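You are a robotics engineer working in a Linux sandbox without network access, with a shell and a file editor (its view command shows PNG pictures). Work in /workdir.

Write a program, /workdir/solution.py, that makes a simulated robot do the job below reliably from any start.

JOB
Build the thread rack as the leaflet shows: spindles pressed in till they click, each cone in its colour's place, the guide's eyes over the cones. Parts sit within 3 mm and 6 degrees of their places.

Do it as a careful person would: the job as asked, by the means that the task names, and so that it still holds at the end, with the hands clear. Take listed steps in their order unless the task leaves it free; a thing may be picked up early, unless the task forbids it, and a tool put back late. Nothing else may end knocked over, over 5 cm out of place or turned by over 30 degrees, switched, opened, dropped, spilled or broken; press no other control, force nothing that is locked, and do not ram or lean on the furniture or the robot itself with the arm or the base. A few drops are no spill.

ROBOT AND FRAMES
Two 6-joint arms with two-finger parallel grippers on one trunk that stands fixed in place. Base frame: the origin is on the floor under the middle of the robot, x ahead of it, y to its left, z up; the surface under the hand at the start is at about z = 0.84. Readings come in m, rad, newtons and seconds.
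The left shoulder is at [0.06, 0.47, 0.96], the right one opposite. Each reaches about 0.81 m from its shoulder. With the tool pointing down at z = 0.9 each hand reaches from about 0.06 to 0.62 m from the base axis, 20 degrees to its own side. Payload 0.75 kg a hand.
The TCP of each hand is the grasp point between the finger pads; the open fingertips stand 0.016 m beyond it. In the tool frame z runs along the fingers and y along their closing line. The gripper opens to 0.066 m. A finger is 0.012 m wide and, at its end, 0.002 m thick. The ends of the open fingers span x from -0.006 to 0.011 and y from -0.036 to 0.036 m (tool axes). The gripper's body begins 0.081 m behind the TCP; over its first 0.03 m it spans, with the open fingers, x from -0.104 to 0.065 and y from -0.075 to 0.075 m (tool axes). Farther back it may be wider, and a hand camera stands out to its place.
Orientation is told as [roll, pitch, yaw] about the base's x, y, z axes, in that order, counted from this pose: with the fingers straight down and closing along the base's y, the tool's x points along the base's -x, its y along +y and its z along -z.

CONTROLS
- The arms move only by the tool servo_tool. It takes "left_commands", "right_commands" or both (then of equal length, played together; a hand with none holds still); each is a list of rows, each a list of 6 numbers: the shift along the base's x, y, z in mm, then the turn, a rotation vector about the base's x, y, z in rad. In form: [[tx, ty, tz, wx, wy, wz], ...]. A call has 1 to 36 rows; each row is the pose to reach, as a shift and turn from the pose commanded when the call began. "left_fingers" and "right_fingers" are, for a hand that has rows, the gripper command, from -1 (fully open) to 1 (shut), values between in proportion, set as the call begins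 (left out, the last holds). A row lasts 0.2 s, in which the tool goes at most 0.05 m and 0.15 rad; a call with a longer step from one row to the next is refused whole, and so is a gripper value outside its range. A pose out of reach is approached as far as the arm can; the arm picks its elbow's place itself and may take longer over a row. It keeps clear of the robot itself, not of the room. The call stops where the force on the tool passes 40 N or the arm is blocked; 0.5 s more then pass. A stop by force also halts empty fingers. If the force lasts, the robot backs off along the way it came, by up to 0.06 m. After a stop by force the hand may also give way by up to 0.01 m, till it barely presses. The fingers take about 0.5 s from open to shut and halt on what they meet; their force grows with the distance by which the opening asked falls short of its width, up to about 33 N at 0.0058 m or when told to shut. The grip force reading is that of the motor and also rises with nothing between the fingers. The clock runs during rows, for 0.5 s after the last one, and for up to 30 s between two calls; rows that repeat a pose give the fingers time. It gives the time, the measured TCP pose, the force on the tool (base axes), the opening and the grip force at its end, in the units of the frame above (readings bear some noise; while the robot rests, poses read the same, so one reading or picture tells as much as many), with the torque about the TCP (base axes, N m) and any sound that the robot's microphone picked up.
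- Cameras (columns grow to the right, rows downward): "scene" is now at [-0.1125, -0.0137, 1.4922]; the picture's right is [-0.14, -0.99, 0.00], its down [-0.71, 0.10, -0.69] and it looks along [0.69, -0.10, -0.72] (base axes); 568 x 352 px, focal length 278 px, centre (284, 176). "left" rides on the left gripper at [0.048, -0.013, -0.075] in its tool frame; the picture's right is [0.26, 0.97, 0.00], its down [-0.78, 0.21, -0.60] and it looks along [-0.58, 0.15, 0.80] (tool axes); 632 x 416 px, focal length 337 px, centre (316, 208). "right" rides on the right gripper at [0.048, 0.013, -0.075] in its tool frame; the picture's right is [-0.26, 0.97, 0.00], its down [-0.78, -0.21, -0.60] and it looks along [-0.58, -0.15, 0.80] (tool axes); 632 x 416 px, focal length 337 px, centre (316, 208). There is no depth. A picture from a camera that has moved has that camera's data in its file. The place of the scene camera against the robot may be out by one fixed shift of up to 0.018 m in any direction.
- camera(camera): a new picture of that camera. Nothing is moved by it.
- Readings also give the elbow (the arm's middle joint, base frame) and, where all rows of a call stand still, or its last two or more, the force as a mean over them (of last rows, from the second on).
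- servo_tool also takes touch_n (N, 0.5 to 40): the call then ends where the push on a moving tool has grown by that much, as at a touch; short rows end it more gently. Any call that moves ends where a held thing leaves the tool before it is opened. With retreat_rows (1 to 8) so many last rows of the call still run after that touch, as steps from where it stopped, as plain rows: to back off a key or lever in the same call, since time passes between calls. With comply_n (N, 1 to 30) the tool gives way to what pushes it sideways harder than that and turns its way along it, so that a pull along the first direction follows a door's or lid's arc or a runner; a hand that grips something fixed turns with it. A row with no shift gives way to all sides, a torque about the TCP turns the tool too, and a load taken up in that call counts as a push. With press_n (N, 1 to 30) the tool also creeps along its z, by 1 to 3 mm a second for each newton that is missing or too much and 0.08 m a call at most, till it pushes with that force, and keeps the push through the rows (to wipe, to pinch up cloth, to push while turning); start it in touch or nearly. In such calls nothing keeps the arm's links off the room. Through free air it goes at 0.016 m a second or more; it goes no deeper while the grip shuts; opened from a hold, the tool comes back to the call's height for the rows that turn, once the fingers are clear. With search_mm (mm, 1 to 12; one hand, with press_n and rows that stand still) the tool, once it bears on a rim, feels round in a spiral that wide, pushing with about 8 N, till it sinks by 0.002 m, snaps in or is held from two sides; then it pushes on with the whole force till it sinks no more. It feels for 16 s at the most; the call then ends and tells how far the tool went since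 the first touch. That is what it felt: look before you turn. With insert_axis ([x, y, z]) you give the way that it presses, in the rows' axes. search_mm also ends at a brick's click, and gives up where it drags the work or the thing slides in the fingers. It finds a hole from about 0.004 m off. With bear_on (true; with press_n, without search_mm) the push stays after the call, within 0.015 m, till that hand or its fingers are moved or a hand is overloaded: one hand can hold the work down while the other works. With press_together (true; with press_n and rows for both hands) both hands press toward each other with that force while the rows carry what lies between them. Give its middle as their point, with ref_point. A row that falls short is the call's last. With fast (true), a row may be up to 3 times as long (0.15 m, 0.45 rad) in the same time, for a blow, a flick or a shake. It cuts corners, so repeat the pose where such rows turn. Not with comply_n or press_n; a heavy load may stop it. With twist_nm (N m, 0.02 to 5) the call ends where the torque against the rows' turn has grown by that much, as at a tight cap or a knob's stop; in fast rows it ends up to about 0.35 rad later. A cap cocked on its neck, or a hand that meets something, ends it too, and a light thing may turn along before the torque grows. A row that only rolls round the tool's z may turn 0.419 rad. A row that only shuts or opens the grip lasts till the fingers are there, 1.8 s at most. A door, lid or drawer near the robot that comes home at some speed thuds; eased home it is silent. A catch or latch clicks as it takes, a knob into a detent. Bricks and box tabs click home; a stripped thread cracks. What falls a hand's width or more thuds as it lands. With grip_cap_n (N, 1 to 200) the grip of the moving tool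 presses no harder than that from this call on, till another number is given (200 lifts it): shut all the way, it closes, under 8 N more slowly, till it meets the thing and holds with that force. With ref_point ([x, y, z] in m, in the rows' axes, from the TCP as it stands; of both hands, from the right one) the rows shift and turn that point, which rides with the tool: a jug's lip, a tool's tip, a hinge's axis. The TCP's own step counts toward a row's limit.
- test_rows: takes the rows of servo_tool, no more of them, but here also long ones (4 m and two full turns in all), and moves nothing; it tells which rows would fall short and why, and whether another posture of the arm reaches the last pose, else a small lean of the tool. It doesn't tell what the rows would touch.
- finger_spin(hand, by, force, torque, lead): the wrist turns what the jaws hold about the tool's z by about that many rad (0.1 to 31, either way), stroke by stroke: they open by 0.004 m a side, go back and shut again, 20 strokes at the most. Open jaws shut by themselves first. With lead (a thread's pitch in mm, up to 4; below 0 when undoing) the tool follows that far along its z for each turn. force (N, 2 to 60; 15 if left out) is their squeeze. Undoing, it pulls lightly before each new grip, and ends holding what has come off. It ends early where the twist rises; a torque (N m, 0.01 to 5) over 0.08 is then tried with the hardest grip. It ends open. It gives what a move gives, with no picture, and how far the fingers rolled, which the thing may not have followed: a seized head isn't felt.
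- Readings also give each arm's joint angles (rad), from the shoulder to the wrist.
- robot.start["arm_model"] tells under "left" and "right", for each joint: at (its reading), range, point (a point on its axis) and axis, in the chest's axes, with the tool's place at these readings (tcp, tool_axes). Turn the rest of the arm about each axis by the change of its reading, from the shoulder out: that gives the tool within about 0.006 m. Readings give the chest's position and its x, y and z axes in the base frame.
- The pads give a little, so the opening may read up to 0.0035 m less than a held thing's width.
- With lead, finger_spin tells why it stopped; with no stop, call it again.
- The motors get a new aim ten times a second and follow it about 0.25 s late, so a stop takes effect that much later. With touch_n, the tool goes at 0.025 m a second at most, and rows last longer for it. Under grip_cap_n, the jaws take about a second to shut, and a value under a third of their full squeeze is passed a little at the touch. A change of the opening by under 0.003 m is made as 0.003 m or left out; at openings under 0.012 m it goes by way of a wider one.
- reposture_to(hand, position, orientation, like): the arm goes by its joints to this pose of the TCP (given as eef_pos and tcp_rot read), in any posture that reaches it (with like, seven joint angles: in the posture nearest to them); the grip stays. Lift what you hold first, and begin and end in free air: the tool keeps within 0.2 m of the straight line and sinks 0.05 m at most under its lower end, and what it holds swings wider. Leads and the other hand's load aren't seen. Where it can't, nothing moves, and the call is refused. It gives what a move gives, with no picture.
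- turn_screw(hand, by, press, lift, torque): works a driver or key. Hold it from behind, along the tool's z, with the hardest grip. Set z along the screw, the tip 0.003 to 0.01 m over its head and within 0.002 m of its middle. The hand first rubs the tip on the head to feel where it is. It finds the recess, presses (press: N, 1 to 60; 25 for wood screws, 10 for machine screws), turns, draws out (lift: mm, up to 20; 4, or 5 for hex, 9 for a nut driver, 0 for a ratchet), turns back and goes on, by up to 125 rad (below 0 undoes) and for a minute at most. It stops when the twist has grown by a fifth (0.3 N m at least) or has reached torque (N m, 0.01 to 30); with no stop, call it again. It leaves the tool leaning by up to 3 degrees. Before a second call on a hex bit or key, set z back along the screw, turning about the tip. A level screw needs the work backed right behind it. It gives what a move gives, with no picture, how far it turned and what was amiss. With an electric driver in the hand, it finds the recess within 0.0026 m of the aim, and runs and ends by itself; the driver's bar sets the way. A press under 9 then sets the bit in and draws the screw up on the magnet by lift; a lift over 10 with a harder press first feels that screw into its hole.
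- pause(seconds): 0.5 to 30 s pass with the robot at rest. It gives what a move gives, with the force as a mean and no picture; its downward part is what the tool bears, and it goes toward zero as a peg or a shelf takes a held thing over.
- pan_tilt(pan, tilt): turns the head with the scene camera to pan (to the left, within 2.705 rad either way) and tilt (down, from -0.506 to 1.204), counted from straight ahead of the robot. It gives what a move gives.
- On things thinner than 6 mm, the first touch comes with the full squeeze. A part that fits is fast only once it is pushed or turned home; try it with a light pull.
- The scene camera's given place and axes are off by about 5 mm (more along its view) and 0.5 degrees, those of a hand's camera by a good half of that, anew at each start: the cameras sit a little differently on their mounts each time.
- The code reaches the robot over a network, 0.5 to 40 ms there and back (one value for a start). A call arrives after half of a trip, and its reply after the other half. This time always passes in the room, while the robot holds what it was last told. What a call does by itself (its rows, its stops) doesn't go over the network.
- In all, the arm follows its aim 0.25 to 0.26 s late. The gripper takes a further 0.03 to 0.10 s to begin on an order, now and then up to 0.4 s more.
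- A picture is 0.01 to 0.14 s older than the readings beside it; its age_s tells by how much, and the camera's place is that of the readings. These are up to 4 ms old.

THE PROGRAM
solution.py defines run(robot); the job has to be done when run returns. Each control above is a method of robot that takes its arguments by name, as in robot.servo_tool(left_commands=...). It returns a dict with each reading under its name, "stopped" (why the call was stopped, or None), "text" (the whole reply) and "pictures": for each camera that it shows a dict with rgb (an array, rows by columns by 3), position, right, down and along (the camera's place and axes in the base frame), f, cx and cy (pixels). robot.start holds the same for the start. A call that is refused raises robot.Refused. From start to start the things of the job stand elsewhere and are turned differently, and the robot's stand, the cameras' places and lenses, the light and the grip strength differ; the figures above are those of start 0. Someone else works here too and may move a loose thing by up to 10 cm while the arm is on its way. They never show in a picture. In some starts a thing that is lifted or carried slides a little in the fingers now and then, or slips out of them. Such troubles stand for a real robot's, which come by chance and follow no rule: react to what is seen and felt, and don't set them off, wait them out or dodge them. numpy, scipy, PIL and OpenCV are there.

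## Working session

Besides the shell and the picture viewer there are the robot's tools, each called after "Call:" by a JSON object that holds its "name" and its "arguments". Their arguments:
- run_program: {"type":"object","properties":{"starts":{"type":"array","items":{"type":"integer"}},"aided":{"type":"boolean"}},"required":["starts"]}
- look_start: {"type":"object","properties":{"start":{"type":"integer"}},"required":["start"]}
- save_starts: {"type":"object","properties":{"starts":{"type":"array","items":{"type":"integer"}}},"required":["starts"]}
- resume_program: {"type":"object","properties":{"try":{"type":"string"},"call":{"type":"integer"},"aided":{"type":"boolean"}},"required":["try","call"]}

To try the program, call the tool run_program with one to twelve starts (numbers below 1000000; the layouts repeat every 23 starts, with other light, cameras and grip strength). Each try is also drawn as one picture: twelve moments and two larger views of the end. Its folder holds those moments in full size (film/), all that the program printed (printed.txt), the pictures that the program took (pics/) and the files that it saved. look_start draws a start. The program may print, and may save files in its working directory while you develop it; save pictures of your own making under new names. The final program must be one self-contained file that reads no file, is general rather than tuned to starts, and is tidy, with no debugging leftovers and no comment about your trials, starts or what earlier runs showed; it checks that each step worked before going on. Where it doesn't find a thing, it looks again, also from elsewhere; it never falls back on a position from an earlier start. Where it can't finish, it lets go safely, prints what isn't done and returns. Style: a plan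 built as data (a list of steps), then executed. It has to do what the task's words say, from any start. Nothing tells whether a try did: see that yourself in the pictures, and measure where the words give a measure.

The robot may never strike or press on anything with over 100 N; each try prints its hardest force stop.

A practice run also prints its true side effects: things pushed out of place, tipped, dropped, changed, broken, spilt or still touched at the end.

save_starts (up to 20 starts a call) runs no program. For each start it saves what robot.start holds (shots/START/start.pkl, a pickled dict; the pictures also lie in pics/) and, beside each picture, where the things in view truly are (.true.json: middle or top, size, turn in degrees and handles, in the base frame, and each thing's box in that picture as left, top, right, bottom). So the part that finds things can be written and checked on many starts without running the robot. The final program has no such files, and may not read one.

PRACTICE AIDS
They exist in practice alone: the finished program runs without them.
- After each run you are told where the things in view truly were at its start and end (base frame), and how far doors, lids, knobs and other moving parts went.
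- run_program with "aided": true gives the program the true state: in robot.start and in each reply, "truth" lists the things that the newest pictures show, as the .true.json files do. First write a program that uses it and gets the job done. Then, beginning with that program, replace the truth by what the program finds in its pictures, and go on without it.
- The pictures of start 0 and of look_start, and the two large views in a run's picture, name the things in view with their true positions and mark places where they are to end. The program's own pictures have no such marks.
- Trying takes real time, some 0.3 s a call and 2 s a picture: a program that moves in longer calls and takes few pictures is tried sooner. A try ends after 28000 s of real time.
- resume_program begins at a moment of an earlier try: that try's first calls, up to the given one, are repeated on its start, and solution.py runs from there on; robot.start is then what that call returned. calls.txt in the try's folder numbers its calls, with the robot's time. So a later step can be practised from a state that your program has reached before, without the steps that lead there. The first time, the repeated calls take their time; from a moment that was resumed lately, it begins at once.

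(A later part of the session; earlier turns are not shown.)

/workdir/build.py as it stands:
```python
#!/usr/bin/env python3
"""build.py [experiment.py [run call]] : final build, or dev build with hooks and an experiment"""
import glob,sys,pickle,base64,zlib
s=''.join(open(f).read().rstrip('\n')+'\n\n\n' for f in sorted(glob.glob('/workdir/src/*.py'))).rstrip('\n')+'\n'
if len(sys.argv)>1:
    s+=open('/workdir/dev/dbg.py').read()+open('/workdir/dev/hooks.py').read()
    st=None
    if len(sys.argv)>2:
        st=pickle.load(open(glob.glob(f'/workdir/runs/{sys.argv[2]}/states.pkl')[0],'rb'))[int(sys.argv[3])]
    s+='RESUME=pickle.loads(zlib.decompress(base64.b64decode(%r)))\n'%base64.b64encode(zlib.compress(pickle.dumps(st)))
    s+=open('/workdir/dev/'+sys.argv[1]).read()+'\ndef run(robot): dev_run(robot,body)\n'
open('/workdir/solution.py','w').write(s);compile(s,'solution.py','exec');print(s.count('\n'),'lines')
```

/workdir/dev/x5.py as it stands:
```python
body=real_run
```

```bash
cd /workdir && cat src/k_handler.py; cat dev/hooks.py dev/dbg.py dev/x8.py
```

```text
# ---------------------------------------------------------------------------
# Picking things up and putting them in place
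# ---------------------------------------------------------------------------
GRIPPED_DOUBT = doubts((2, 0.5, 2), (1.5, 3, 1.5))
CREEP_DOUBT = doubts((0.4, 0.1, 0.4), (0.2, 0.6, 0.2))
KNOCKED_DOUBT = doubts((1, 0.2, 1), (0.6, 2, 0.6))
NUDGED_DOUBT = doubts((1.5, 1.5, 0.2), (0.3, 0.3, 1))
SEATED_DOUBT = doubts((0.7, 0.7, 4), (1, 1, 1))
EMPTY = 4 * MM
FEELING_ROUND = [np.zeros(3)] + [rot(Z, 2.4 * i)[:, X] * 0.55 * math.sqrt(i) for i in range(1, 10)]


class Handler(Planner):
    def grasp(self, thing, leg):
        """Closes the fingers on a thing, after two looks at it. Tells whether it was still where it had been."""
        arm, grip, planned, middle = leg.arm, leg.hold.grip, thing.pose, thing.middle
        hold, opening = inverse(planned) @ leg.source.best(leg.index)[1], grip.opening * MM
        ends = arm.reachable([backed(planned @ hold, STANDOFF), planned @ hold])
        self.failures[arm].append(ends[1])
        self.make_way(arm, ends, opening)
        self.travel(arm, ends[0], opening)
        arm.way_out = backed(planned @ hold, STANDOFF)
        if thing.parent is None:
            thing.loosen(NUDGED_DOUBT, pose(middle))
        for distance in (18 * MM, None):
            self.look(arm)
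            swung = norm(gap(planned, thing.pose)[3:]) > 15 * DEG
            if not thing.known or norm(thing.middle - middle) > 12 * MM or swung:
                self.failures[arm].pop()
                self.back_out(arm)
                return False
            if distance:
                arm.slide(backed(thing.pose @ hold, distance))
        if not arm.glide(thing.pose @ hold, 6 * MM):
            raise Trouble(f"the fingers did not get round the {thing.name}")
        arm.settle(thing.pose @ hold, np.array([2, 2, 1.3]) * MM)
        arm.grip = grip
        arm.set_fingers(0)
        if not -6 < arm.width / MM - grip.width < 3:
            thing.missing = thing.parent not in self.arms
            raise Trouble(f"the fingers did not close on the {thing.name}")
        miss = gap(np.eye(4), inverse(arm.pose) @ thing.pose @ hold) * [1, 0, 1, 0, 1, 0]
        thing.put(arm.pose @ small_move(miss) @ inverse(hold), GRIPPED_DOUBT, arm, arm.pose)
        arm.held, thing.mounted = thing, False
        self.failures[arm].pop()
        return True

    def pick(self, thing, leg):
        """Grips a thing and takes it up."""
        arm = leg.arm
        if self.grasp(thing, leg):
            arm.way_out = lifted(arm.tool(arm.planned), leg.source.rise)
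            arm.glide(lifted(arm.way_out, -HOVER), 10 * MM)
            self.back_out(arm)
            self.check(arm, arm)

    def back_out(self, arm):
        """Returns from close work to free air."""
        goal, arm.way_out = arm.way_out, None
        if goal is not None:
            arm.slide(goal)

    def let_go(self, arm, where, deviations, parent=None, about=None):
        """Opens the fingers on a thing that stays at this pose, and draws them away."""
        thing, arm.held = arm.held, None
        thing.put(where, deviations, parent, about)
        self.open_and_leave(arm)

    def open_and_leave(self, arm):
        arm.way_out = backed(arm.tool(arm.planned), STANDOFF)
        arm.set_fingers(arm.grip.opening * MM)
        self.back_out(arm)

    def watch(self, arm, points, poses):
        """Brings the other hand's camera to where it sees these points while the arm works at these poses.
        Returns that hand, or None, which leaves the watching to the head."""
        observer = arm.partner
        busy = [solid for q in arm.angles_for(poses) for solid in arm.solids(q, WIDEST)]
        q = self.vantage(observer, points, (0.17, 0.21, 0.26, 0.32, 0.4), 62 * DEG, self.obstacles() + busy)
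        path = None if q is None else self.route(observer, q, WIDEST)
        if path is None:
            return None
        observer.follow(path, WIDEST)
        return observer

    def check(self, arm, *eyes):
        """Looks at the thing in a hand."""
        thing = arm.held
        if arm.width < EMPTY:
            raise Trouble(f"the {thing.name} has slipped out of the fingers")
        thing.loosen(CREEP_DOUBT, arm.pose)
        for eye in eyes:
            view = self.look(eye)
            if eye and view.misses(thing, 0.65):
                self.refit_held(view, arm)

    def carrying(self, arm, where):
        """The tool's pose that brings the thing in the hand to this pose."""
        return where @ inverse(arm.held.pose) @ arm.pose

    def carry(self, arm, where, *later):
        """Takes the thing in a hand to a pose, with the other arm clear of it and of the later poses of the tool."""
        self.make_way(arm, arm.angles_for([self.carrying(arm, where), *later]), WIDEST)
        self.travel(arm, arm.reachable(self.carrying(arm, where)))

    def set_down(self, arm, where):
        self.carry(arm, lifted(where, HOVER), self.carrying(arm, where))
        self.check(arm, arm)
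        arm.way_out = self.carrying(arm, lifted(where, HOVER))
        arm.glide(self.carrying(arm, lifted(where, -1 * MM)), 5 * MM)
        middle = arm.held.middle
        self.let_go(arm, *self.resting(arm.held.shape, where[:3, :3], middle), about=pose(middle))
        self.look(arm)

    def hand_over(self, giver, where, seat):
        """Holds a thing out at this pose, where the other hand takes it."""
        thing = giver.held
        self.carry(giver, where)
        self.check(giver, giver)
        leg = self.takeover(thing, giver, giver.q, thing.pose, self.targets(thing, seat))
        if leg.cost == np.inf:
            self.failures[giver].append(giver.q)
            raise Trouble(f"the {thing.name} cannot be handed over")
        if self.grasp(thing, leg):
            giver.held = leg.arm.way_out = None
            self.open_and_leave(giver)
            self.check(leg.arm, leg.arm)

    def fetch(self, things, seat):
        """Gets one of these things into a hand that can mount it. Returns the arm, and the seat turned to suit it."""
        for _ in range(10):
            held = [thing for thing in things if thing.parent in self.arms]
            for needed in ([seat.host], things):
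                if not any(thing.known for thing in needed):
                    self.search(needed)
                if not any(thing.known for thing in needed):
                    raise Trouble(f"the {needed[0].name} is nowhere to be seen")
            legs, thing = min(((self.plan_legs(thing, seat), thing) for thing in held or things if thing.known),
                              key=lambda way: cost_of(way[0]))
            leg = legs[0]
            if cost_of(legs) == np.inf:
                self.clear_the_way(thing, seat)
            elif not held:
                self.pick(thing, leg)
            elif len(legs) == 1:
                return leg.arm, dataclasses.replace(seat, offset=inverse(seat.host.pose) @ leg.end)
            elif leg.target.rise:
                self.set_down(leg.arm, leg.end)
            else:
                self.hand_over(leg.arm, leg.end, seat)
        raise Trouble(f"the {things[0].name} could not be fetched")

    def clear_the_way(self, thing, seat):
        """Moves a loose part aside that keeps the hands from a thing."""
        near = sorted((other for other in self.located if other.kind.grips and not other.mounted and other is not thing),
                      key=lambda other: norm(other.middle - thing.middle) - other.shape.height)
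        for other in near[:3]:
            if thing.parent not in self.arms and cost_of(self.plan_legs(thing, seat, other)) < np.inf:
                return self.put_aside(other, thing.middle)
        raise Trouble(f"no hand can take the {thing.name} to its place")

    def put_aside(self, thing, shunned=None):
        """Sets a thing down in a free spot, from where it can be taken again."""
        for _ in range(3):
            sources, legs = self.sources(thing), []
            for spot in self.free_spots(thing, shunned)[:120:4]:
                legs.append(self.leg_to(thing, sources, spot, HOVER, (False, True)))
                if sum(leg.cost < np.inf for leg in legs) == 4:
                    break
            if not legs or cheapest(legs).cost == np.inf:
                break
            leg = cheapest(legs)
            if leg.arm.held is thing:
                return self.set_down(leg.arm, leg.end)
            self.pick(thing, leg)
        raise Trouble(f"the {thing.name} cannot be put aside")

    def enter(self, arm, seat):
        """Lines the thing in a hand up over its seat and lets it in a little way. Returns the watching arm."""
        def tool(height, aside=0):
            return self.carrying(arm, moved(seat.pose, UP * (seat.depth + height) + aside))

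        def confirm():
            change = gap(poses[0], tool(HOVER))
            if not seat.host.known or norm(change[:3]) > 15 * MM or norm(change[3:]) > 9 * DEG:
                raise Trouble(f"the {thing.name} or its place has moved")

        thing, poses = arm.held, [tool(HOVER), tool(-seat.depth), backed(tool(-seat.depth), STANDOFF)]
        self.carry(arm, lifted(seat.pose, seat.depth + HOVER), *poses)
        mouth = lifted(seat.pose, seat.depth)[:3, 3]
        observer = self.watch(arm, mouth + np.outer([2, 10, 20, 35], UP) * MM, poses)
        self.check(arm, arm, observer)
        for aside in np.array(FEELING_ROUND) * seat.play:
            confirm()
            arm.way_out = tool(HOVER)
            arm.glide(tool(8 * MM, aside), 4.5 * MM)
            self.check(arm, observer)
            confirm()
            arm.glide(tool(2.5 * MM, aside), 2.5 * MM)
            arm.settle(tool(2.5 * MM, aside), np.array([0.7 * seat.play, 0.7 * seat.play, 5 * MM]))
            arm.heard = ""
            if arm.glide(tool(-8 * MM, aside), 2.7 * MM):
                thing.loosen(KNOCKED_DOUBT, arm.pose)
                self.check(arm, arm, observer)
                foot = apply(inverse(seat.pose), thing.pose[:3, 3])
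                if foot[Z] < seat.depth - 2 * MM and norm(foot[:2]) < 2 * seat.play + 1.5 * MM:
                    return observer
            arm.glide(tool(14 * MM), 6 * MM)
            thing.loosen(KNOCKED_DOUBT, arm.pose)
            self.check(arm, arm)
        raise Trouble(f"the {thing.name} does not go in")

    def press(self, arm, seat):
        """Pushes the thing in a hand down, harder and harder, till it snaps in or slides in the fingers."""
        tool = self.carrying(arm, seat.pose)
        for force in seat.forces:
            if arm.clicked or arm.pose[Z, 3] < tool[Z, 3] - 4 * MM:
                break
            arm.push(tool, seat.pose[:3, 3], force)
        if seat.forces:
            arm.push(tool, seat.pose[:3, 3], 4)

    def mount(self, things, seat):
        """Fetches one of these things and puts it in its seat. Returns the thing."""
        arm, turned_seat = self.fetch(things, seat)
        thing, observer = arm.held, self.enter(arm, turned_seat)
        arm.glide(self.carrying(arm, lifted(turned_seat.pose, 1 * MM)), 7 * MM)
        self.press(arm, turned_seat)
        thing.depth, thing.mounted = seat.depth, True
        self.let_go(arm, seat.pose, SEATED_DOUBT, seat.host)
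        self.base.loosen(NUDGED_DOUBT / 2)
        views = [self.look(observer), self.look(arm)]
        thing.mounted = thing.missing = False
        if not any(view.sees(thing) for view in views):
            thing.missing = True
            raise Trouble(f"the {thing.name} is not seen in its place")
        if not self.is_seated(thing, seat) or (seat.clicks and not arm.clicked):
            raise Trouble(f"the {thing.name} has not gone home")
        return thing

    @staticmethod
    def is_seated(thing, seat):
        return (thing.known and norm(thing.pose[:3, 3] - seat.pose[:3, 3]) < 3 * MM
                and lean(inverse(seat.pose) @ thing.pose) < 5 * DEG)

    def recover(self, seat):
        """Gets the hands into free air after a mishap, and notes what they have lost."""
        for arm in self.arms:
            if arm.held and arm.width < EMPTY:
                self.note_fall(arm, seat)
            if arm.way_out is not None and not arm.held and arm.grip and arm.width < (arm.grip.opening - 3) * MM:
                arm.set_fingers(arm.grip.opening * MM)
            self.back_out(arm)
            arm.reset_aim()

    def note_fall(self, arm, seat):
        """Takes a thing that has left a hand to be straight below, till it is seen."""
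        thing, arm.held = arm.held, None
        if norm((thing.pose[:3, 3] - seat.pose[:3, 3])[:2]) < 6 * MM:
            thing.put(seat.pose, SEATED_DOUBT, seat.host)
            thing.depth = seat.depth
        else:
            thing.put(*self.resting(thing.shape, rot(Z, heading(thing.pose[:3, X])), thing.middle))
        thing.missing = True

# ---- dev hooks ----
import pickle,time,traceback,os,base64,zlib
np.set_printoptions(precision=1,suppress=True,linewidth=220)
DETAIL=[];SAVE=True;OUT='.'
def note(*a): DETAIL.append(' '.join(map(str,a)))
class Log:
    def __init__(s,robot):
        s.truth={};s.robot=robot;s.start=robot.start;s.Refused=robot.Refused;s.log=[];s.add('start',{},robot.start)
    def add(s,n,k,r):
        if 'left_eef_pos' in r: s.last=r
        if r.get('truth'): s.truth={'now':r['truth']}
        r=dict(r)
        if SAVE: r['pictures']={c:{**p,'rgb':cv2.imencode('.png',p['rgb'])[1]} for c,p in (r.get('pictures') or {}).items()}
        s.log.append((n,k,r))
    def __getattr__(s,n):
        def f(**k):
            r=getattr(s.robot,n)(**k);s.add(n,k,r)
            extra=[l for l in r['text'].split('\n') if l and (not l.startswith(('left','right','chest','head','t:','truth')) or 'of reach' in l)] if n!='camera' else []
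            extra=[l for l in extra if not l.startswith('Played') or len(l)>60]
            if extra and n not in('reposture_to','pan_tilt'): note('   #%d'%(len(s.log)-1),n,{a:b for a,b in k.items() if 'commands' not in a},' | '.join(extra)[:400])
            return r
        return f
def terr(job,t):
    e=truth_error(t,getattr(job.robot,'truth',{}).get('now',[]))
    return '' if e is None or norm(e[0])>60 else str(e[0].round().astype(int)).replace('  ',' ').replace('[ ','[')
_look=Lookout.look
def look(self,arm=None,*a,**k):
    t0=time.time();before=[t.offset is not None for t in self.things]
    v=_look(self,arm,*a,**k);n=len(self.robot.log)-1
    note('#%d look %s %.1fs'%(n,arm.name if arm else 'head',time.time()-t0),' '.join('%s%d/%d%s'%(t.name[:3],100*v.sights[t][0],v.sights[t][1],terr(self,t) if ERRS else '') for t in self.things+self.fingers if v.sights.get(t,(0,0))[1]>=12 and t.name!='stand'),
         'LOST:' if any(not t.known for t in self.things) else '',*[t.name for t in self.things if not t.known])
    cv2.imwrite(OUT+'/o%04d.jpg'%n,overlay(self,v),[1,88])
    return v
Lookout.look=look
ERRS=True
def dump_state(job):
    bodies=[job.head]+job.things+job.fingers+[a.camera for a in job.arms];allb=bodies+job.arms
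    ix=lambda b:None if b is None else allb.index(b)
    return dict(v=job.belief.value.copy(),c=job.belief.cov.copy(),b=[(b.offset,ix(b.parent),(b.missing,getattr(b,'depth',0),getattr(b,'mounted',0))) for b in bodies],
      a=[(a.q,a.aim,a.planned,ix(a.held),a.width) for a in job.arms],g=[a.held.kind.grips.index(a.grip) if a.held else None for a in job.arms],m=[(k.part,k.place,ix(t)) for k,t in job.done.items()],f=[p for _,p in job.furniture])
def load_state(job,s):
    bodies=[job.head]+job.things+job.fingers+[a.camera for a in job.arms];allb=bodies+job.arms
    ob=lambda i:None if i is None else allb[i]
    job.belief.value,job.belief.cov=s['v'].copy(),s['c'].copy()
    for b,(o,p,c) in zip(bodies,s['b']): b.offset,b.parent=o,ob(p);b.missing,b.depth,b.mounted=c
    for a,(q,aim,e,h,w) in zip(job.arms,s['a']): a.q,a.aim,a.planned,a.held,a.width=q,aim,e,ob(h),w
    job.done={Step(a,b):ob(i) for a,b,i in s.get('m',[])}
    for a,g in zip(job.arms,s.get('g',[])): a.grip=None if g is None else a.held.kind.grips[g]
    job.furniture[1:]=list(zip([TABLE_TOP,LEAFLET],s['f'][-2:]))
STATES={}
def mark(job,label):
    n=len(job.robot.log)-1;STATES[n]=(label,dump_state(job));note('== call',n,'t=%.0f'%job.robot.last['t'],label)
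def dev_run(robot,body):
    L=Log(robot);t0=time.time()
    try: body(L)
    except Exception: print(traceback.format_exc()[-1500:])
    finally:
        print('calls',len(L.log),'pics',sum(n=='camera' for n,_,_ in L.log),'t',L.last['t'],'real %.0f'%(time.time()-t0))
        open(OUT+'/detail.txt','w').write('\n'.join(DETAIL)+'\n')
        if SAVE: pickle.dump(L.log,open('log.pkl','wb'));pickle.dump(STATES,open('states.pkl','wb'))
_step=Arm.step
def step(self,goal):
    m=_step(self,goal);note('      step %s z %.1f miss'%(self.name[0],goal[2,3]*1000),m*1000,'F',self.force,'w %.1f'%(self.width*1000));return m
Arm.step=step
def rel(job,t,seat):
    g=gap(seat,t.pose);return 'rel %s tilt %s sd %s'%(g[:3]*1000,swing(seat[:3,2],t.pose[:3,2])/DEG,np.sqrt(np.diag(t.doubt(t.pose[:3,3],job.base)))*1000)
def truths(job,name):
    return [(x['centre'],x['tilt'],x['foot_top_z']) for x in job.robot.truth.get('now',[]) if x['name']==name]

def show(l):
    h=l.hold
    return '%s%d/%d(%.1f)'%(l.arm.name[0].upper(),math.acos(-h.pose[2,2])/DEG+.5,h.grip.spot[2],l.cost)+('*' if h.pose[2,0]<-.01 else '')
def spy(cls,name,text=lambda self,r,*a:'',marked=False):
    f=getattr(cls,name)
    def g(self,*a,**k):
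        t0=time.time();r=f(self,*a,**k);note('  >',name,'#%d'%(len(self.robot.log)-1),'%.1fs'%(time.time()-t0),text(self,r,*a))
        if marked: mark(self,name)
        return r
    setattr(cls,name,g)
spy(Planner,'plan_legs',lambda s,r,t,*a:t.name+' '+'+'.join(map(show,r)))
spy(Handler,'grasp',lambda s,r,t,l:'%s %s w %.1f F %.0f'%(r,t.name,l.arm.width*1000,l.arm.squeeze))
spy(Handler,'watch',lambda s,r,*a:str(r and r.name))
spy(Handler,'enter',lambda s,r,a,seat:rel(s,a.held,seat.pose))
for _n in('set_down','hand_over','clear_the_way','recover'): spy(Handler,_n)
spy(Lookout,'search');spy(Lookout,'refit_held',lambda s,r,v,a:'%.2f'%v.sights[a.held][0])
spy(Arm,'push',lambda s,r,t,p,F:'%s %s F %s %s'%(F,gap(t,s.pose)[:3]*1000,s.force,s.heard))
_print=print
def print(*a): _print(*a);note('!!',*a)
_carry_out=Job.carry_out
def carry_out(self,step):
    if step in self.done: return
    _carry_out(self,step);mark(self,'%s %s %s'%(step.part,step.place,gap(self.seat(step).pose,self.done[step].pose)[:3]*1000))
Job.carry_out=carry_out
_survey=Job.survey
def survey(self):
    if RESUME: return load_state(self,RESUME[1])
    _survey(self);mark(self,'surveyed')
Job.survey=survey
real_run=run
def overlay(cell,view,sc=2):
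    im=cv2.resize((255*(view.rgb[...,::-1]/255)**.8).astype(np.uint8),None,fx=sc,fy=sc,interpolation=cv2.INTER_CUBIC)
    bodies=cell.placed+([f for a in cell.arms for f in a.fingers.values()] if view.arm else [])
    placed=[(b,(b.shape,b.pose,b.rim)) for b in bodies]
    for b in bodies:
        tr=view.trace(b.shape,b.pose,cell.blockers(view,b))
        if not len(tr.points): continue
        uv=view.project(apply(b.pose,tr.points));s=view.sights.get(b,(0,0))
        c=(0,255,0) if s[0]>.3 else (0,0,255)
        for p in uv: im[int(round(p[1]*sc+(sc-1)/2)):,int(round(p[0]*sc+(sc-1)/2)):][:sc//2+1,:sc//2+1]=c
        if len(uv)>10: cv2.putText(im,'%d/%d'%(s[0]*100,s[1]),tuple((uv.min(0)*sc).astype(int)),0,.25*sc,(255,0,255),1,cv2.LINE_AA)
    return im
TRUE_NAMES={'pad':'cone pad','holder':'cone holder','cone':'cone of thread','mast':'square mast','guide':'thread guide','spindle':'spindle','base':'thread rack base'}
def truth_error(t,truth):
    c=[x for x in truth if x['name']==TRUE_NAMES.get(t.name.split()[-1])]
    if not c or t.offset is None: return None
    x=min(c,key=lambda x:norm(t.middle-x['centre']));return (t.middle-x['centre'])*1000,lean(t.pose)/DEG,x['tilt']
def body(robot):
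    j=Job(robot);load_state(j,RESUME[1])
    L,R=j.arms
    def drop(t,step,spot):
        seat=j.seat(step) if step else Seat(j.board,at(-40,100,100),0,1*MM)
        legs=j.plan_legs(t,seat);j.pick(t,legs[0]);arm=legs[0].arm
        j.carry(arm,pose(apply(j.board.pose,np.array(spot)*MM),rot(Y,.15)@t.pose[:3,:3]))
        arm.set_fingers(WIDEST);robot.pause(seconds=2);j.note_fall(arm,seat);j.park(arm);j.park(arm.partner)
        print(t.name,t.middle*1000)
    drop(j.spindles[0],PLAN[0],(-80,90,50))
    drop(j.spindles[1],PLAN[0],(-120,430,60))
    drop(j.spindles[2],PLAN[0],(60,-40,70))
    drop(j.mast,None,(-60,-190,60))
    drop(j.holders[0],Step('mast','socket'),(-110,-120,120))
    mark(j,'dropped')
    j.look()
    for x,y in SWEEP:
        spot=apply(j.board.pose,np.array([x,y,20])*MM)
        for arm in sorted(j.arms,key=lambda a:norm(spot-a.shoulder)):
            if j.inspect(arm,spot,.3): break
```

```bash
cd /workdir && ./build.py x5.py && cat ov.py
```

```text
2135 lines
#!/usr/bin/env python3
"""ov.py run... : one line per plan step"""
import sys,re,glob
for d in [d for a in sys.argv[1:] for d in sorted(glob.glob(f'/workdir/runs/{a}*'))]:
    print('##',d.split('/')[-1]);cur=[];last=0;pushes=[];n=0
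    for l in open(d+'/detail.txt'):
        l=l.strip()
        if l.startswith('> plan_legs'): plan=l.split()[-1]
        elif l.startswith('> grasp'): w=l.split();cur.append(re.sub(r'\(.*?\)','',plan).split('+')[0]+('' if w[4]=='True' else '?moved'))
        elif l.startswith('> watch') and 'None' in l: cur.append('noWatch')
        elif l.startswith('> push'): pushes.append(l.split()[4]+('s' if 'snap' in l else ''))
        elif l.startswith('> refit'): cur.append('rf'+l.split()[-1][1:])
        elif l.startswith('> enter'): pass
        elif l.startswith('> '): cur.append(l.split()[1][:6])
        elif l.startswith('!!'): cur.append('['+l.split(':',1)[-1].strip()[:70]+']')
        elif l.startswith('#') and ' look ' not in l:
            if 'snap' not in l: cur.append('{'+l[:5]+l.split('}',1)[-1][:90]+'}')
        elif ' look ' in l: n+=1
        elif l.startswith('== call'):
            w=l.split();c=int(w[2]);print(' %4d %s +%d/%d'%(c,' '.join(w[4:6]),c-last,n),*cur,*[p for p in pushes if 's' in p][:1]);cur=[];last=c;pushes=[];n=0
    if cur: print('  end',' '.join(cur)[:700])
```

Call:
{"name": "run_program", "arguments": {"starts": [25,28,52,30,31,32,34,35,36,40,42,43], "aided": true}}

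```text
start 25: the program ran to its end; ended at 259 s after 125 calls; force stops 1, the hardest at 40 N; side effects: ts pin2 is still touched; picture: runs/027_start25/film.png
truly, at the start (base frame, m): cone pad middle [0.461, 0.111, 0.855], turned 117.0 degrees; cone holder middle [0.39, -0.353, 0.869], turned -2.0 degrees; cone pad middle [0.543, 0.266, 0.844], turned -25.0 degrees; cone holder middle [0.479, -0.3, 0.869], turned -10.0 degrees; cone pad middle [0.358, 0.156, 0.855], turned 153.0 degrees; cone holder middle [0.575, -0.33, 0.869], turned 134.0 degrees; cone of thread middle [0.605, -0.42, 0.904], turned -90.0 degrees; cone of thread middle [0.374, -0.459, 0.904], turned 167.0 degrees; cone of thread middle [0.51, -0.42, 0.904], turned -90.0 degrees; square mast middle [0.56, 0.185, 0.951], turned -90.0 degrees; thread guide middle [0.424, -0.14, 0.862], turned -90.0 degrees; spindle middle [0.415, 0.04, 0.896], turned -90.0 degrees; spindle middle [0.51, 0.04, 0.896], turned -90.0 degrees; spindle middle [0.605, 0.04, 0.896], turned -90.0 degrees; thread kit board middle [0.51, -0.14, 0.86], turned -90.0 degrees; thread rack base middle [0.575, -0.14, 0.873], turned -90.0 degrees
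truly, at the end (base frame, m): cone pad middle [0.461, 0.111, 0.855], turned 117.0 degrees; cone holder middle [0.39, -0.353, 0.869], turned -2.0 degrees; cone pad middle [0.543, 0.266, 0.844], turned -25.0 degrees; cone holder middle [0.479, -0.3, 0.869], turned -10.0 degrees; cone pad middle [0.358, 0.156, 0.855], turned 153.0 degrees; cone holder middle [0.575, -0.331, 0.869], turned 133.0 degrees; cone of thread middle [0.605, -0.42, 0.904], turned -90.0 degrees; cone of thread middle [0.374, -0.459, 0.904], turned 167.0 degrees; cone of thread middle [0.51, -0.42, 0.904], turned -90.0 degrees; square mast middle [0.56, 0.185, 0.951], turned -90.0 degrees; thread guide middle [0.424, -0.14, 0.862], turned -90.0 degrees; spindle middle [0.578, -0.243, 0.899], turned 106.0 degrees; spindle middle [0.413, -0.511, 1.282], turned -146.0 degrees; spindle middle [0.605, 0.04, 0.896], turned -90.0 degrees
spindle, right: the spindle has not gone home
spindle, right: the right arm was stopped: stopped in row 8 (right hand): the force on the tool passed its limit at 40 N (the readings are from after the stop); the commanded pose is now the measured one
spindle, right: the spindle or its place has moved
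spindle, right: the spindle or its place has moved
spindle, right: the right arm was stopped: stopped in row 10 (right hand): the held thing left the tool; the commanded pose is now the measured one
spindle, right: the right arm has no free way
Giving up: the right arm has no free way
Not done: spindle (right), spindle (middle), spindle (left), pad (right), pad (middle), pad (left), holder (left), holder (middle), holder (right), red cone (left), yellow cone (middle), blue cone (right), mast (socket), guide (socket)
calls 126 pics 33 t 258.6 real 693

start 28: the program ran to its end; ended at 1302 s after 800 calls; force stops 0; side effects: none; picture: runs/027_start28/film.png
truly, at the start (base frame, m): cone pad middle [0.402, 0.228, 0.855], turned -126.0 degrees; cone holder middle [0.325, -0.241, 0.869], turned 83.0 degrees; cone pad middle [0.515, 0.149, 0.855], turned 145.0 degrees; cone holder middle [0.437, -0.269, 0.869], turned 11.0 degrees; cone pad middle [0.561, 0.307, 0.844], turned 31.0 degrees; cone holder middle [0.583, -0.267, 0.869], turned -89.0 degrees; cone of thread middle [0.555, -0.37, 0.904], turned -90.0 degrees; cone of thread middle [0.384, -0.337, 0.904], turned -93.0 degrees; cone of thread middle [0.46, -0.37, 0.904], turned -90.0 degrees; square mast middle [0.51, 0.235, 0.951], turned -90.0 degrees; thread guide middle [0.374, -0.09, 0.862], turned -90.0 degrees; spindle middle [0.365, 0.09, 0.896], turned -90.0 degrees; spindle middle [0.46, 0.09, 0.896], turned -90.0 degrees; spindle middle [0.555, 0.09, 0.896], turned -90.0 degrees; thread kit board middle [0.46, -0.09, 0.86], turned -90.0 degrees; thread rack base middle [0.525, -0.09, 0.873], turned -90.0 degrees
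truly, at the end (base frame, m): cone pad middle [0.503, -0.005, 0.873], turned 164.0 degrees; cone pad middle [0.503, -0.09, 0.873], turned 129.0 degrees; cone pad middle [0.502, -0.175, 0.873], turned -135.0 degrees; cone of thread middle [0.503, -0.006, 0.931], turned 174.0 degrees; cone of thread middle [0.504, -0.09, 0.931], turned 93.0 degrees; cone of thread middle [0.504, -0.176, 0.931], turned 104.0 degrees; square mast middle [0.566, -0.09, 0.969], turned 0.0 degrees; thread guide middle [0.534, -0.09, 1.06], turned -90.0 degrees
The thread rack is built.
calls 801 pics 181 t 1302.3 real 2119

start 52: the program ran to its end; ended at 722 s after 410 calls; force stops 0; side effects: none; picture: runs/027_start52/film.png
truly, at the start (base frame, m): cone pad middle [0.33, 0.185, 0.855], turned 132.0 degrees; cone holder middle [0.403, -0.267, 0.869], turned -94.0 degrees; cone pad middle [0.416, 0.251, 0.855], turned -73.0 degrees; cone holder middle [0.296, -0.24, 0.864], turned -165.0 degrees; cone pad middle [0.643, 0.212, 0.844], turned -150.0 degrees; cone holder middle [0.58, -0.3, 0.869], turned 104.0 degrees; cone of thread middle [0.555, -0.37, 0.904], turned -90.0 degrees; cone of thread middle [0.304, -0.523, 0.862], turned 1.0 degrees; cone of thread middle [0.407, -0.442, 0.904], turned 27.0 degrees; square mast middle [0.51, 0.235, 0.951], turned -90.0 degrees; thread guide middle [0.374, -0.09, 0.862], turned -90.0 degrees; spindle middle [0.365, 0.09, 0.896], turned -90.0 degrees; spindle middle [0.46, 0.09, 0.896], turned -90.0 degrees; spindle middle [0.555, 0.09, 0.896], turned -90.0 degrees; thread kit board middle [0.46, -0.09, 0.86], turned -90.0 degrees; thread rack base middle [0.525, -0.09, 0.873], turned -90.0 degrees
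truly, at the end (base frame, m): cone pad middle [0.464, -0.174, 0.873], turned 116.0 degrees; cone holder middle [0.403, -0.267, 0.869], turned -94.0 degrees; cone pad middle [0.474, -0.09, 0.873], turned -141.0 degrees; cone holder middle [0.296, -0.24, 0.864], turned -164.0 degrees; cone pad middle [0.362, 0.239, 0.855], turned 2.0 degrees; cone holder middle [0.58, -0.3, 0.869], turned 104.0 degrees; cone of thread middle [0.555, -0.37, 0.904], turned -90.0 degrees; cone of thread middle [0.304, -0.523, 0.862], turned 1.0 degrees; cone of thread middle [0.407, -0.442, 0.904], turned 26.0 degrees; square mast middle [0.51, 0.235, 0.951], turned -90.0 degrees; thread guide middle [0.374, -0.09, 0.862], turned -90.0 degrees; spindle middle [0.463, -0.174, 0.899], turned -123.0 degrees; spindle middle [0.473, -0.09, 0.899], turned -164.0 degrees; spindle middle [0.483, -0.006, 0.899], turned -89.0 degrees
pad, middle: the right arm was stopped: stopped in row 1 (right hand): the held thing left the tool; the commanded pose is now the measured one
pad, middle: the pad or its place has moved
pad, middle: the pad or its place has moved
pad, middle: the right arm was stopped: stopped in row 4 (right hand): the held thing left the tool; the commanded pose is now the measured one
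pad, middle: the pad or its place has moved
pad, left: the pad or its place has moved
pad, left: the pad or its place has moved
pad, left: the pad or its place has moved
pad, left: the pad or its place has moved
pad, left: the pad or its place has moved
pad, left: the pad or its place has moved
Giving up: the pad or its place has moved
Not done: pad (left), holder (left), holder (middle), holder (right), red cone (left), yellow cone (middle), blue cone (right), mast (socket), guide (socket)
calls 411 pics 104 t 721.6 real 1385

start 30: the program ran to its end; ended at 404 s after 182 calls; force stops 0; side effects: none; picture: runs/027_start30/film.png
truly, at the start (base frame, m): cone pad middle [0.393, 0.264, 0.855], turned 87.0 degrees; cone holder middle [0.449, -0.176, 0.869], turned 168.0 degrees; cone pad middle [0.595, 0.219, 0.855], turned -161.0 degrees; cone holder middle [0.506, -0.211, 0.869], turned -4.0 degrees; cone pad middle [0.483, 0.314, 0.855], turned -4.0 degrees; cone holder middle [0.655, -0.225, 0.869], turned -21.0 degrees; cone of thread middle [0.605, -0.32, 0.904], turned -90.0 degrees; cone of thread middle [0.401, -0.327, 0.904], turned -25.0 degrees; cone of thread middle [0.51, -0.32, 0.904], turned -90.0 degrees; square mast middle [0.56, 0.285, 0.951], turned -90.0 degrees; thread guide middle [0.424, -0.04, 0.862], turned -90.0 degrees; spindle middle [0.415, 0.14, 0.896], turned -90.0 degrees; spindle middle [0.51, 0.14, 0.896], turned -90.0 degrees; spindle middle [0.605, 0.14, 0.896], turned -90.0 degrees; thread kit board middle [0.51, -0.04, 0.86], turned -90.0 degrees; thread rack base middle [0.575, -0.04, 0.873], turned -90.0 degrees
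truly, at the end (base frame, m): cone pad middle [0.393, 0.264, 0.855], turned 87.0 degrees; cone holder middle [0.449, -0.176, 0.869], turned 168.0 degrees; cone pad middle [0.595, 0.219, 0.855], turned -161.0 degrees; cone holder middle [0.506, -0.211, 0.869], turned -4.0 degrees; cone pad middle [0.483, 0.314, 0.855], turned -4.0 degrees; cone holder middle [0.655, -0.225, 0.869], turned -21.0 degrees; cone of thread middle [0.605, -0.32, 0.904], turned -90.0 degrees; cone of thread middle [0.401, -0.327, 0.904], turned -25.0 degrees; cone of thread middle [0.51, -0.32, 0.904], turned -90.0 degrees; square mast middle [0.56, 0.285, 0.951], turned -90.0 degrees; thread guide middle [0.424, -0.04, 0.862], turned -90.0 degrees; spindle middle [0.553, -0.125, 0.899], turned -179.0 degrees; spindle middle [0.553, -0.04, 0.899], turned 166.0 degrees; spindle middle [0.553, 0.045, 0.899], turned -108.0 degrees
pad, right: no hand can take the pad to its place
pad, right: no hand can take the pad to its place
pad, right: no hand can take the pad to its place
pad, right: no hand can take the pad to its place
pad, right: no hand can take the pad to its place
pad, right: no hand can take the pad to its place
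Giving up: no hand can take the pad to its place
Not done: pad (right), pad (middle), pad (left), holder (left), holder (middle), holder (right), red cone (left), yellow cone (middle), blue cone (right), mast (socket), guide (socket)
calls 183 pics 46 t 404.1 real 899

start 31: the program ran to its end; ended at 309 s after 176 calls; force stops 0; side effects: none; picture: runs/027_start31/film.png
truly, at the start (base frame, m): cone pad middle [0.4, 0.246, 0.855], turned -156.0 degrees; cone holder middle [0.494, -0.251, 0.869], turned -162.0 degrees; cone pad middle [0.591, 0.358, 0.844], turned -147.0 degrees; cone holder middle [0.371, -0.174, 0.869], turned 19.0 degrees; cone pad middle [0.662, 0.222, 0.855], turned 132.0 degrees; cone holder middle [0.623, -0.211, 0.869], turned -29.0 degrees; cone of thread middle [0.605, -0.32, 0.904], turned -90.0 degrees; cone of thread middle [0.383, -0.321, 0.904], turned -107.0 degrees; cone of thread middle [0.406, -0.48, 0.862], turned -157.0 degrees; square mast middle [0.56, 0.285, 0.951], turned -90.0 degrees; thread guide middle [0.424, -0.04, 0.862], turned -90.0 degrees; spindle middle [0.415, 0.14, 0.896], turned -90.0 degrees; spindle middle [0.51, 0.14, 0.896], turned -90.0 degrees; spindle middle [0.605, 0.14, 0.896], turned -90.0 degrees; thread kit board middle [0.51, -0.04, 0.86], turned -90.0 degrees; thread rack base middle [0.575, -0.04, 0.873], turned -90.0 degrees
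truly, at the end (base frame, m): cone pad middle [0.4, 0.246, 0.855], turned -156.0 degrees; cone holder middle [0.494, -0.251, 0.869], turned -162.0 degrees; cone pad middle [0.591, 0.358, 0.844], turned -147.0 degrees; cone holder middle [0.371, -0.174, 0.869], turned 20.0 degrees; cone pad middle [0.662, 0.222, 0.855], turned 132.0 degrees; cone holder middle [0.623, -0.211, 0.869], turned -29.0 degrees; cone of thread middle [0.605, -0.32, 0.904], turned -90.0 degrees; cone of thread middle [0.383, -0.321, 0.904], turned -107.0 degrees; cone of thread middle [0.406, -0.48, 0.862], turned -157.0 degrees; square mast middle [0.56, 0.285, 0.951], turned -90.0 degrees; thread guide middle [0.424, -0.04, 0.862], turned -90.0 degrees; spindle middle [0.553, -0.125, 0.899], turned -148.0 degrees; spindle middle [0.553, -0.04, 0.899], turned -153.0 degrees; spindle middle [0.553, 0.045, 0.899], turned -109.0 degrees
pad, right: no hand can take the pad to its place
pad, right: no hand can take the pad to its place
pad, right: no hand can take the pad to its place
pad, right: no hand can take the pad to its place
pad, right: no hand can take the pad to its place
pad, right: no hand can take the pad to its place
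Giving up: no hand can take the pad to its place
Not done: pad (right), pad (middle), pad (left), holder (left), holder (middle), holder (right), red cone (left), yellow cone (middle), blue cone (right), mast (socket), guide (socket)
calls 177 pics 46 t 309.1 real 645

start 32: the program ran to its end; ended at 1250 s after 809 calls; force stops 0; side effects: none; picture: runs/027_start32/film.png
truly, at the start (base frame, m): cone pad middle [0.454, 0.262, 0.855], turned -102.0 degrees; cone holder middle [0.365, -0.28, 0.869], turned -90.0 degrees; cone pad middle [0.354, 0.272, 0.855], turned -147.0 degrees; cone holder middle [0.52, -0.28, 0.869], turned -34.0 degrees; cone pad middle [0.578, 0.244, 0.855], turned 33.0 degrees; cone holder middle [0.59, -0.274, 0.869], turned 88.0 degrees; cone of thread middle [0.414, -0.349, 0.904], turned 78.0 degrees; cone of thread middle [0.318, -0.359, 0.904], turned 7.0 degrees; cone of thread middle [0.317, -0.531, 0.863], turned 4.0 degrees; square mast middle [0.51, 0.235, 0.951], turned -90.0 degrees; thread guide middle [0.374, -0.09, 0.862], turned -90.0 degrees; spindle middle [0.365, 0.09, 0.896], turned -90.0 degrees; spindle middle [0.46, 0.09, 0.896], turned -90.0 degrees; spindle middle [0.555, 0.09, 0.896], turned -90.0 degrees; thread kit board middle [0.46, -0.09, 0.86], turned -90.0 degrees; thread rack base middle [0.525, -0.09, 0.873], turned -90.0 degrees
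truly, at the end (base frame, m): cone pad middle [0.503, -0.09, 0.873], turned -44.0 degrees; cone pad middle [0.504, -0.175, 0.873], turned 157.0 degrees; cone pad middle [0.503, -0.005, 0.873], turned 63.0 degrees; cone of thread middle [0.504, -0.006, 0.931], turned 162.0 degrees; cone of thread middle [0.503, -0.091, 0.931], turned -161.0 degrees; cone of thread middle [0.503, -0.176, 0.931], turned -158.0 degrees; square mast middle [0.567, -0.09, 0.969], turned 0.0 degrees; thread guide middle [0.536, -0.09, 1.06], turned -90.0 degrees
guide, socket: the guide has not gone home
The thread rack is built.
calls 810 pics 188 t 1249.9 real 2196

start 34: the program ran to its end; ended at 1106 s after 719 calls; force stops 0; side effects: none; picture: runs/027_start34/film.png
truly, at the start (base frame, m): cone pad middle [0.335, 0.232, 0.855], turned -117.0 degrees; cone holder middle [0.387, -0.184, 0.869], turned 129.0 degrees; cone pad middle [0.612, 0.389, 0.844], turned 85.0 degrees; cone holder middle [0.46, -0.23, 0.869], turned -90.0 degrees; cone pad middle [0.508, 0.208, 0.855], turned 2.0 degrees; cone holder middle [0.575, -0.231, 0.869], turned -157.0 degrees; cone of thread middle [0.555, -0.32, 0.904], turned -90.0 degrees; cone of thread middle [0.352, -0.274, 0.904], turned 10.0 degrees; cone of thread middle [0.407, -0.387, 0.904], turned -170.0 degrees; square mast middle [0.51, 0.285, 0.951], turned -90.0 degrees; thread guide middle [0.374, -0.04, 0.862], turned -90.0 degrees; spindle middle [0.365, 0.14, 0.896], turned -90.0 degrees; spindle middle [0.46, 0.14, 0.896], turned -90.0 degrees; spindle middle [0.555, 0.14, 0.896], turned -90.0 degrees; thread kit board middle [0.46, -0.04, 0.86], turned -90.0 degrees; thread rack base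 middle [0.525, -0.04, 0.873], turned -90.0 degrees
truly, at the end (base frame, m): cone pad middle [0.504, -0.125, 0.873], turned 95.0 degrees; cone pad middle [0.503, -0.04, 0.873], turned 155.0 degrees; cone pad middle [0.502, 0.045, 0.873], turned -117.0 degrees; cone of thread middle [0.503, 0.044, 0.931], turned -18.0 degrees; cone of thread middle [0.503, -0.04, 0.931], turned 174.0 degrees; cone of thread middle [0.503, -0.125, 0.931], turned 32.0 degrees; square mast middle [0.567, -0.04, 0.969], turned -90.0 degrees; thread guide middle [0.535, -0.04, 1.06], turned -90.0 degrees
The thread rack is built.
calls 720 pics 170 t 1105.7 real 1869

start 35: the program ran to its end; ended at 406 s after 290 calls; force stops 7, the hardest at 40 N; side effects: ts pin2 is still touched; picture: runs/027_start35/film.png
truly, at the start (base frame, m): cone pad middle [0.4, 0.166, 0.855], turned -50.0 degrees; cone holder middle [0.369, -0.353, 0.869], turned -5.0 degrees; cone pad middle [0.307, 0.094, 0.855], turned -25.0 degrees; cone holder middle [0.432, -0.358, 0.869], turned -71.0 degrees; cone pad middle [0.614, 0.147, 0.854], turned -141.0 degrees; cone holder middle [0.552, -0.359, 0.869], turned -168.0 degrees; cone of thread middle [0.555, -0.47, 0.904], turned -90.0 degrees; cone of thread middle [0.316, -0.46, 0.904], turned -76.0 degrees; cone of thread middle [0.345, -0.643, 0.862], turned -159.0 degrees; square mast middle [0.51, 0.135, 0.951], turned -90.0 degrees; thread guide middle [0.374, -0.19, 0.862], turned -90.0 degrees; spindle middle [0.365, -0.01, 0.896], turned -90.0 degrees; spindle middle [0.46, -0.01, 0.896], turned -90.0 degrees; spindle middle [0.555, -0.01, 0.896], turned -90.0 degrees; thread kit board middle [0.46, -0.19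, 0.86], turned -90.0 degrees; thread rack base middle [0.525, -0.19, 0.873], turned -90.0 degrees
truly, at the end (base frame, m): cone pad middle [0.4, 0.166, 0.855], turned -50.0 degrees; cone holder middle [0.369, -0.353, 0.869], turned -5.0 degrees; cone pad middle [0.307, 0.094, 0.855], turned -25.0 degrees; cone holder middle [0.432, -0.358, 0.869], turned -71.0 degrees; cone pad middle [0.614, 0.147, 0.854], turned -141.0 degrees; cone holder middle [0.641, -0.524, 0.858], turned -157.0 degrees; cone of thread middle [0.55, -0.524, 0.904], turned -131.0 degrees; cone of thread middle [0.316, -0.46, 0.904], turned -76.0 degrees; cone of thread middle [0.345, -0.643, 0.862], turned -159.0 degrees; square mast middle [0.51, 0.135, 0.951], turned -90.0 degrees; thread guide middle [0.413, -0.142, 0.862], turned -85.0 degrees; spindle middle [0.6, -0.481, 0.899], turned 40.0 degrees; spindle middle [0.552, -0.411, 0.899], turned -106.0 degrees; spindle middle [0.555, -0.01, 0.896], turned -90.0 degrees; thread rack base middle [0.57, -0.399, 0.873], turned -56.0 degrees; thread kit board middle [0.46, -0.19, 0.86], turned -90.0 degrees
spindle, right: the spindle or its place has moved
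spindle, right: the spindle or its place has moved
spindle, middle: the spindle has not gone home
spindle, middle: the right arm was stopped: stopped in row 7 (right hand): the force on the tool passed its limit at 40 N (the readings are from after the stop); the commanded pose is now the measured one
spindle, middle: the right arm was stopped: stopped in row 7 (right hand): the force on the tool passed its limit at 40 N (the readings are from after the stop); the commanded pose is now the measured one
spindle, middle: the right arm was stopped: stopped in row 7 (right hand): the force on the tool passed its limit at 40 N (the readings are from after the stop); the commanded pose is now the measured one
spindle, middle: the right arm was stopped: stopped in row 6 (right hand): the force on the tool passed its limit at 40 N (the readings are from after the stop); the commanded pose is now the measured one
spindle, middle: the right arm was stopped: stopped in row 6 (right hand): the force on the tool passed its limit at 40 N (the readings are from after the stop); the commanded pose is now the measured one
Giving up: the right arm was stopped: stopped in row 6 (right hand): the force on the tool passed its limit at 40 N (the readings are from after the stop); the commanded pose is now the measured one
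Not done: spindle (middle), spindle (left), pad (right), pad (middle), pad (left), holder (left), holder (middle), holder (right), red cone (left), yellow cone (middle), blue cone (right), mast (socket), guide (socket)
calls 291 pics 57 t 405.6 real 927

start 36: the program ran to its end; ended at 1230 s after 751 calls; force stops 0; side effects: none; picture: runs/027_start36/film.png
truly, at the start (base frame, m): cone pad middle [0.368, 0.303, 0.844], turned -176.0 degrees; cone holder middle [0.335, -0.305, 0.869], turned -70.0 degrees; cone pad middle [0.358, 0.211, 0.855], turned -167.0 degrees; cone holder middle [0.402, -0.252, 0.869], turned 25.0 degrees; cone pad middle [0.51, 0.099, 0.855], turned -142.0 degrees; cone holder middle [0.578, -0.341, 0.869], turned 171.0 degrees; cone of thread middle [0.555, -0.42, 0.904], turned -90.0 degrees; cone of thread middle [0.355, -0.586, 0.862], turned 180.0 degrees; cone of thread middle [0.324, -0.397, 0.904], turned -164.0 degrees; square mast middle [0.51, 0.185, 0.951], turned -90.0 degrees; thread guide middle [0.363, -0.11, 0.862], turned -104.0 degrees; spindle middle [0.365, 0.04, 0.896], turned -90.0 degrees; spindle middle [0.46, 0.04, 0.896], turned -90.0 degrees; spindle middle [0.555, 0.04, 0.896], turned -90.0 degrees; thread kit board middle [0.46, -0.14, 0.86], turned -90.0 degrees; thread rack base middle [0.525, -0.14, 0.873], turned -90.0 degrees
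truly, at the end (base frame, m): cone pad middle [0.503, -0.055, 0.873], turned -96.0 degrees; cone pad middle [0.504, -0.14, 0.873], turned 118.0 degrees; cone pad middle [0.503, -0.225, 0.873], turned -121.0 degrees; cone of thread middle [0.503, -0.056, 0.931], turned 174.0 degrees; cone of thread middle [0.503, -0.139, 0.931], turned -35.0 degrees; cone of thread middle [0.504, -0.225, 0.931], turned 173.0 degrees; square mast middle [0.567, -0.14, 0.969], turned 0.0 degrees; thread guide middle [0.535, -0.14, 1.06], turned -90.0 degrees
blue cone, right: the right arm was stopped: stopped in row 8 (right hand): the held thing left the tool; the commanded pose is now the measured one
The thread rack is built.
calls 752 pics 173 t 1229.7 real 2103

start 40: the program ran to its end; ended at 1308 s after 649 calls; force stops 0; side effects: none; picture: runs/027_start40/film.png
truly, at the start (base frame, m): cone pad middle [0.583, 0.124, 0.855], turned -10.0 degrees; cone holder middle [0.515, -0.303, 0.869], turned -97.0 degrees; cone pad middle [0.582, 0.222, 0.855], turned 163.0 degrees; cone holder middle [0.356, -0.311, 0.869], turned -166.0 degrees; cone pad middle [0.441, 0.244, 0.85], turned -16.0 degrees; cone holder middle [0.586, -0.311, 0.869], turned -62.0 degrees; cone of thread middle [0.555, -0.42, 0.904], turned -90.0 degrees; cone of thread middle [0.449, -0.583, 0.863], turned -1.0 degrees; cone of thread middle [0.411, -0.425, 0.904], turned -42.0 degrees; square mast middle [0.51, 0.185, 0.951], turned -90.0 degrees; thread guide middle [0.374, -0.14, 0.862], turned -90.0 degrees; spindle middle [0.365, 0.04, 0.896], turned -90.0 degrees; spindle middle [0.46, 0.04, 0.896], turned -90.0 degrees; spindle middle [0.555, 0.04, 0.896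], turned -90.0 degrees; thread kit board middle [0.46, -0.14, 0.86], turned -90.0 degrees; thread rack base middle [0.525, -0.14, 0.873], turned -90.0 degrees
truly, at the end (base frame, m): cone pad middle [0.503, -0.139, 0.873], turned 125.0 degrees; cone holder middle [0.515, -0.303, 0.869], turned -97.0 degrees; cone pad middle [0.653, 0.27, 0.844], turned 155.0 degrees; cone holder middle [0.356, -0.311, 0.869], turned -166.0 degrees; cone pad middle [0.503, -0.225, 0.873], turned 63.0 degrees; cone holder middle [0.586, -0.311, 0.869], turned -62.0 degrees; cone of thread middle [0.555, -0.42, 0.904], turned -90.0 degrees; cone of thread middle [0.449, -0.583, 0.863], turned -1.0 degrees; cone of thread middle [0.411, -0.425, 0.904], turned -42.0 degrees; square mast middle [0.51, 0.185, 0.951], turned -90.0 degrees; thread guide middle [0.374, -0.14, 0.862], turned -90.0 degrees; spindle middle [0.503, -0.225, 0.899], turned -150.0 degrees; spindle middle [0.503, -0.14, 0.899], turned -122.0 degrees; spindle middle [0.503, -0.055, 0.899], turned -107.0 degrees
pad, left: the pad could not be fetched
pad, left: the pad could not be fetched
pad, left: the pad could not be fetched
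pad, left: the pad could not be fetched
pad, left: the pad could not be fetched
pad, left: the pad could not be fetched
Giving up: the pad could not be fetched
Not done: pad (left), holder (left), holder (middle), holder (right), red cone (left), yellow cone (middle), blue cone (right), mast (socket), guide (socket)
calls 650 pics 193 t 1308.0 real 1712

start 42: the program ran to its end; ended at 1227 s after 785 calls; force stops 0; side effects: none; picture: runs/027_start42/film.png
truly, at the start (base frame, m): cone pad middle [0.355, 0.218, 0.844], turned 163.0 degrees; cone holder middle [0.371, -0.348, 0.869], turned 179.0 degrees; cone pad middle [0.591, 0.123, 0.855], turned 172.0 degrees; cone holder middle [0.46, -0.38, 0.869], turned -90.0 degrees; cone pad middle [0.498, 0.214, 0.844], turned -144.0 degrees; cone holder middle [0.525, -0.367, 0.869], turned 129.0 degrees; cone of thread middle [0.555, -0.47, 0.904], turned -90.0 degrees; cone of thread middle [0.365, -0.47, 0.904], turned -90.0 degrees; cone of thread middle [0.351, -0.546, 0.904], turned -82.0 degrees; square mast middle [0.51, 0.135, 0.951], turned -90.0 degrees; thread guide middle [0.374, -0.19, 0.862], turned -90.0 degrees; spindle middle [0.365, -0.01, 0.896], turned -90.0 degrees; spindle middle [0.46, -0.01, 0.896], turned -90.0 degrees; spindle middle [0.555, -0.01, 0.896], turned -90.0 degrees; thread kit board middle [0.46, -0.19, 0.86], turned -90.0 degrees; thread rack base middle [0.525, -0.19, 0.873], turned -90.0 degrees
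truly, at the end (base frame, m): cone pad middle [0.504, -0.275, 0.873], turned 113.0 degrees; cone pad middle [0.504, -0.105, 0.873], turned -148.0 degrees; cone pad middle [0.503, -0.19, 0.873], turned 118.0 degrees; cone of thread middle [0.504, -0.105, 0.931], turned 153.0 degrees; cone of thread middle [0.502, -0.19, 0.931], turned 121.0 degrees; cone of thread middle [0.504, -0.276, 0.931], turned 159.0 degrees; square mast middle [0.566, -0.19, 0.969], turned 0.0 degrees; thread guide middle [0.534, -0.19, 1.06], turned -90.0 degrees
The thread rack is built.
calls 786 pics 177 t 1226.8 real 1924

start 43: the program ran to its end; ended at 390 s after 206 calls; force stops 0; side effects: none; picture: runs/027_start43/film.png
truly, at the start (base frame, m): cone pad middle [0.577, 0.374, 0.844], turned 68.0 degrees; cone holder middle [0.414, -0.201, 0.869], turned 55.0 degrees; cone pad middle [0.362, 0.254, 0.855], turned -3.0 degrees; cone holder middle [0.511, -0.24, 0.869], turned -62.0 degrees; cone pad middle [0.612, 0.257, 0.855], turned 99.0 degrees; cone holder middle [0.65, -0.228, 0.869], turned 93.0 degrees; cone of thread middle [0.605, -0.32, 0.904], turned -90.0 degrees; cone of thread middle [0.388, -0.286, 0.904], turned 20.0 degrees; cone of thread middle [0.407, -0.493, 0.862], turned -158.0 degrees; square mast middle [0.56, 0.285, 0.951], turned -90.0 degrees; thread guide middle [0.424, -0.04, 0.862], turned -90.0 degrees; spindle middle [0.415, 0.14, 0.896], turned -90.0 degrees; spindle middle [0.51, 0.14, 0.896], turned -90.0 degrees; spindle middle [0.605, 0.14, 0.896], turned -90.0 degrees; thread kit board middle [0.51, -0.04, 0.86], turned -90.0 degrees; thread rack base middle [0.575, -0.04, 0.873], turned -90.0 degrees
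truly, at the end (base frame, m): cone pad middle [0.577, 0.374, 0.844], turned 68.0 degrees; cone holder middle [0.414, -0.201, 0.869], turned 55.0 degrees; cone pad middle [0.362, 0.254, 0.855], turned -3.0 degrees; cone holder middle [0.511, -0.24, 0.869], turned -62.0 degrees; cone pad middle [0.612, 0.257, 0.855], turned 99.0 degrees; cone holder middle [0.65, -0.228, 0.869], turned 93.0 degrees; cone of thread middle [0.605, -0.32, 0.904], turned -90.0 degrees; cone of thread middle [0.388, -0.286, 0.904], turned 20.0 degrees; cone of thread middle [0.407, -0.493, 0.862], turned -158.0 degrees; square mast middle [0.56, 0.285, 0.951], turned -90.0 degrees; thread guide middle [0.424, -0.04, 0.862], turned -90.0 degrees; spindle middle [0.553, -0.125, 0.899], turned -175.0 degrees; spindle middle [0.553, -0.04, 0.899], turned -163.0 degrees; spindle middle [0.553, 0.045, 0.899], turned -102.0 degrees
pad, right: no hand can take the pad to its place
pad, right: no hand can take the pad to its place
pad, right: no hand can take the pad to its place
pad, right: no hand can take the pad to its place
pad, right: no hand can take the pad to its place
pad, right: no hand can take the pad to its place
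Giving up: no hand can take the pad to its place
Not done: pad (right), pad (middle), pad (left), holder (left), holder (middle), holder (right), red cone (left), yellow cone (middle), blue cone (right), mast (socket), guide (socket)
calls 207 pics 52 t 390.2 real 904
```

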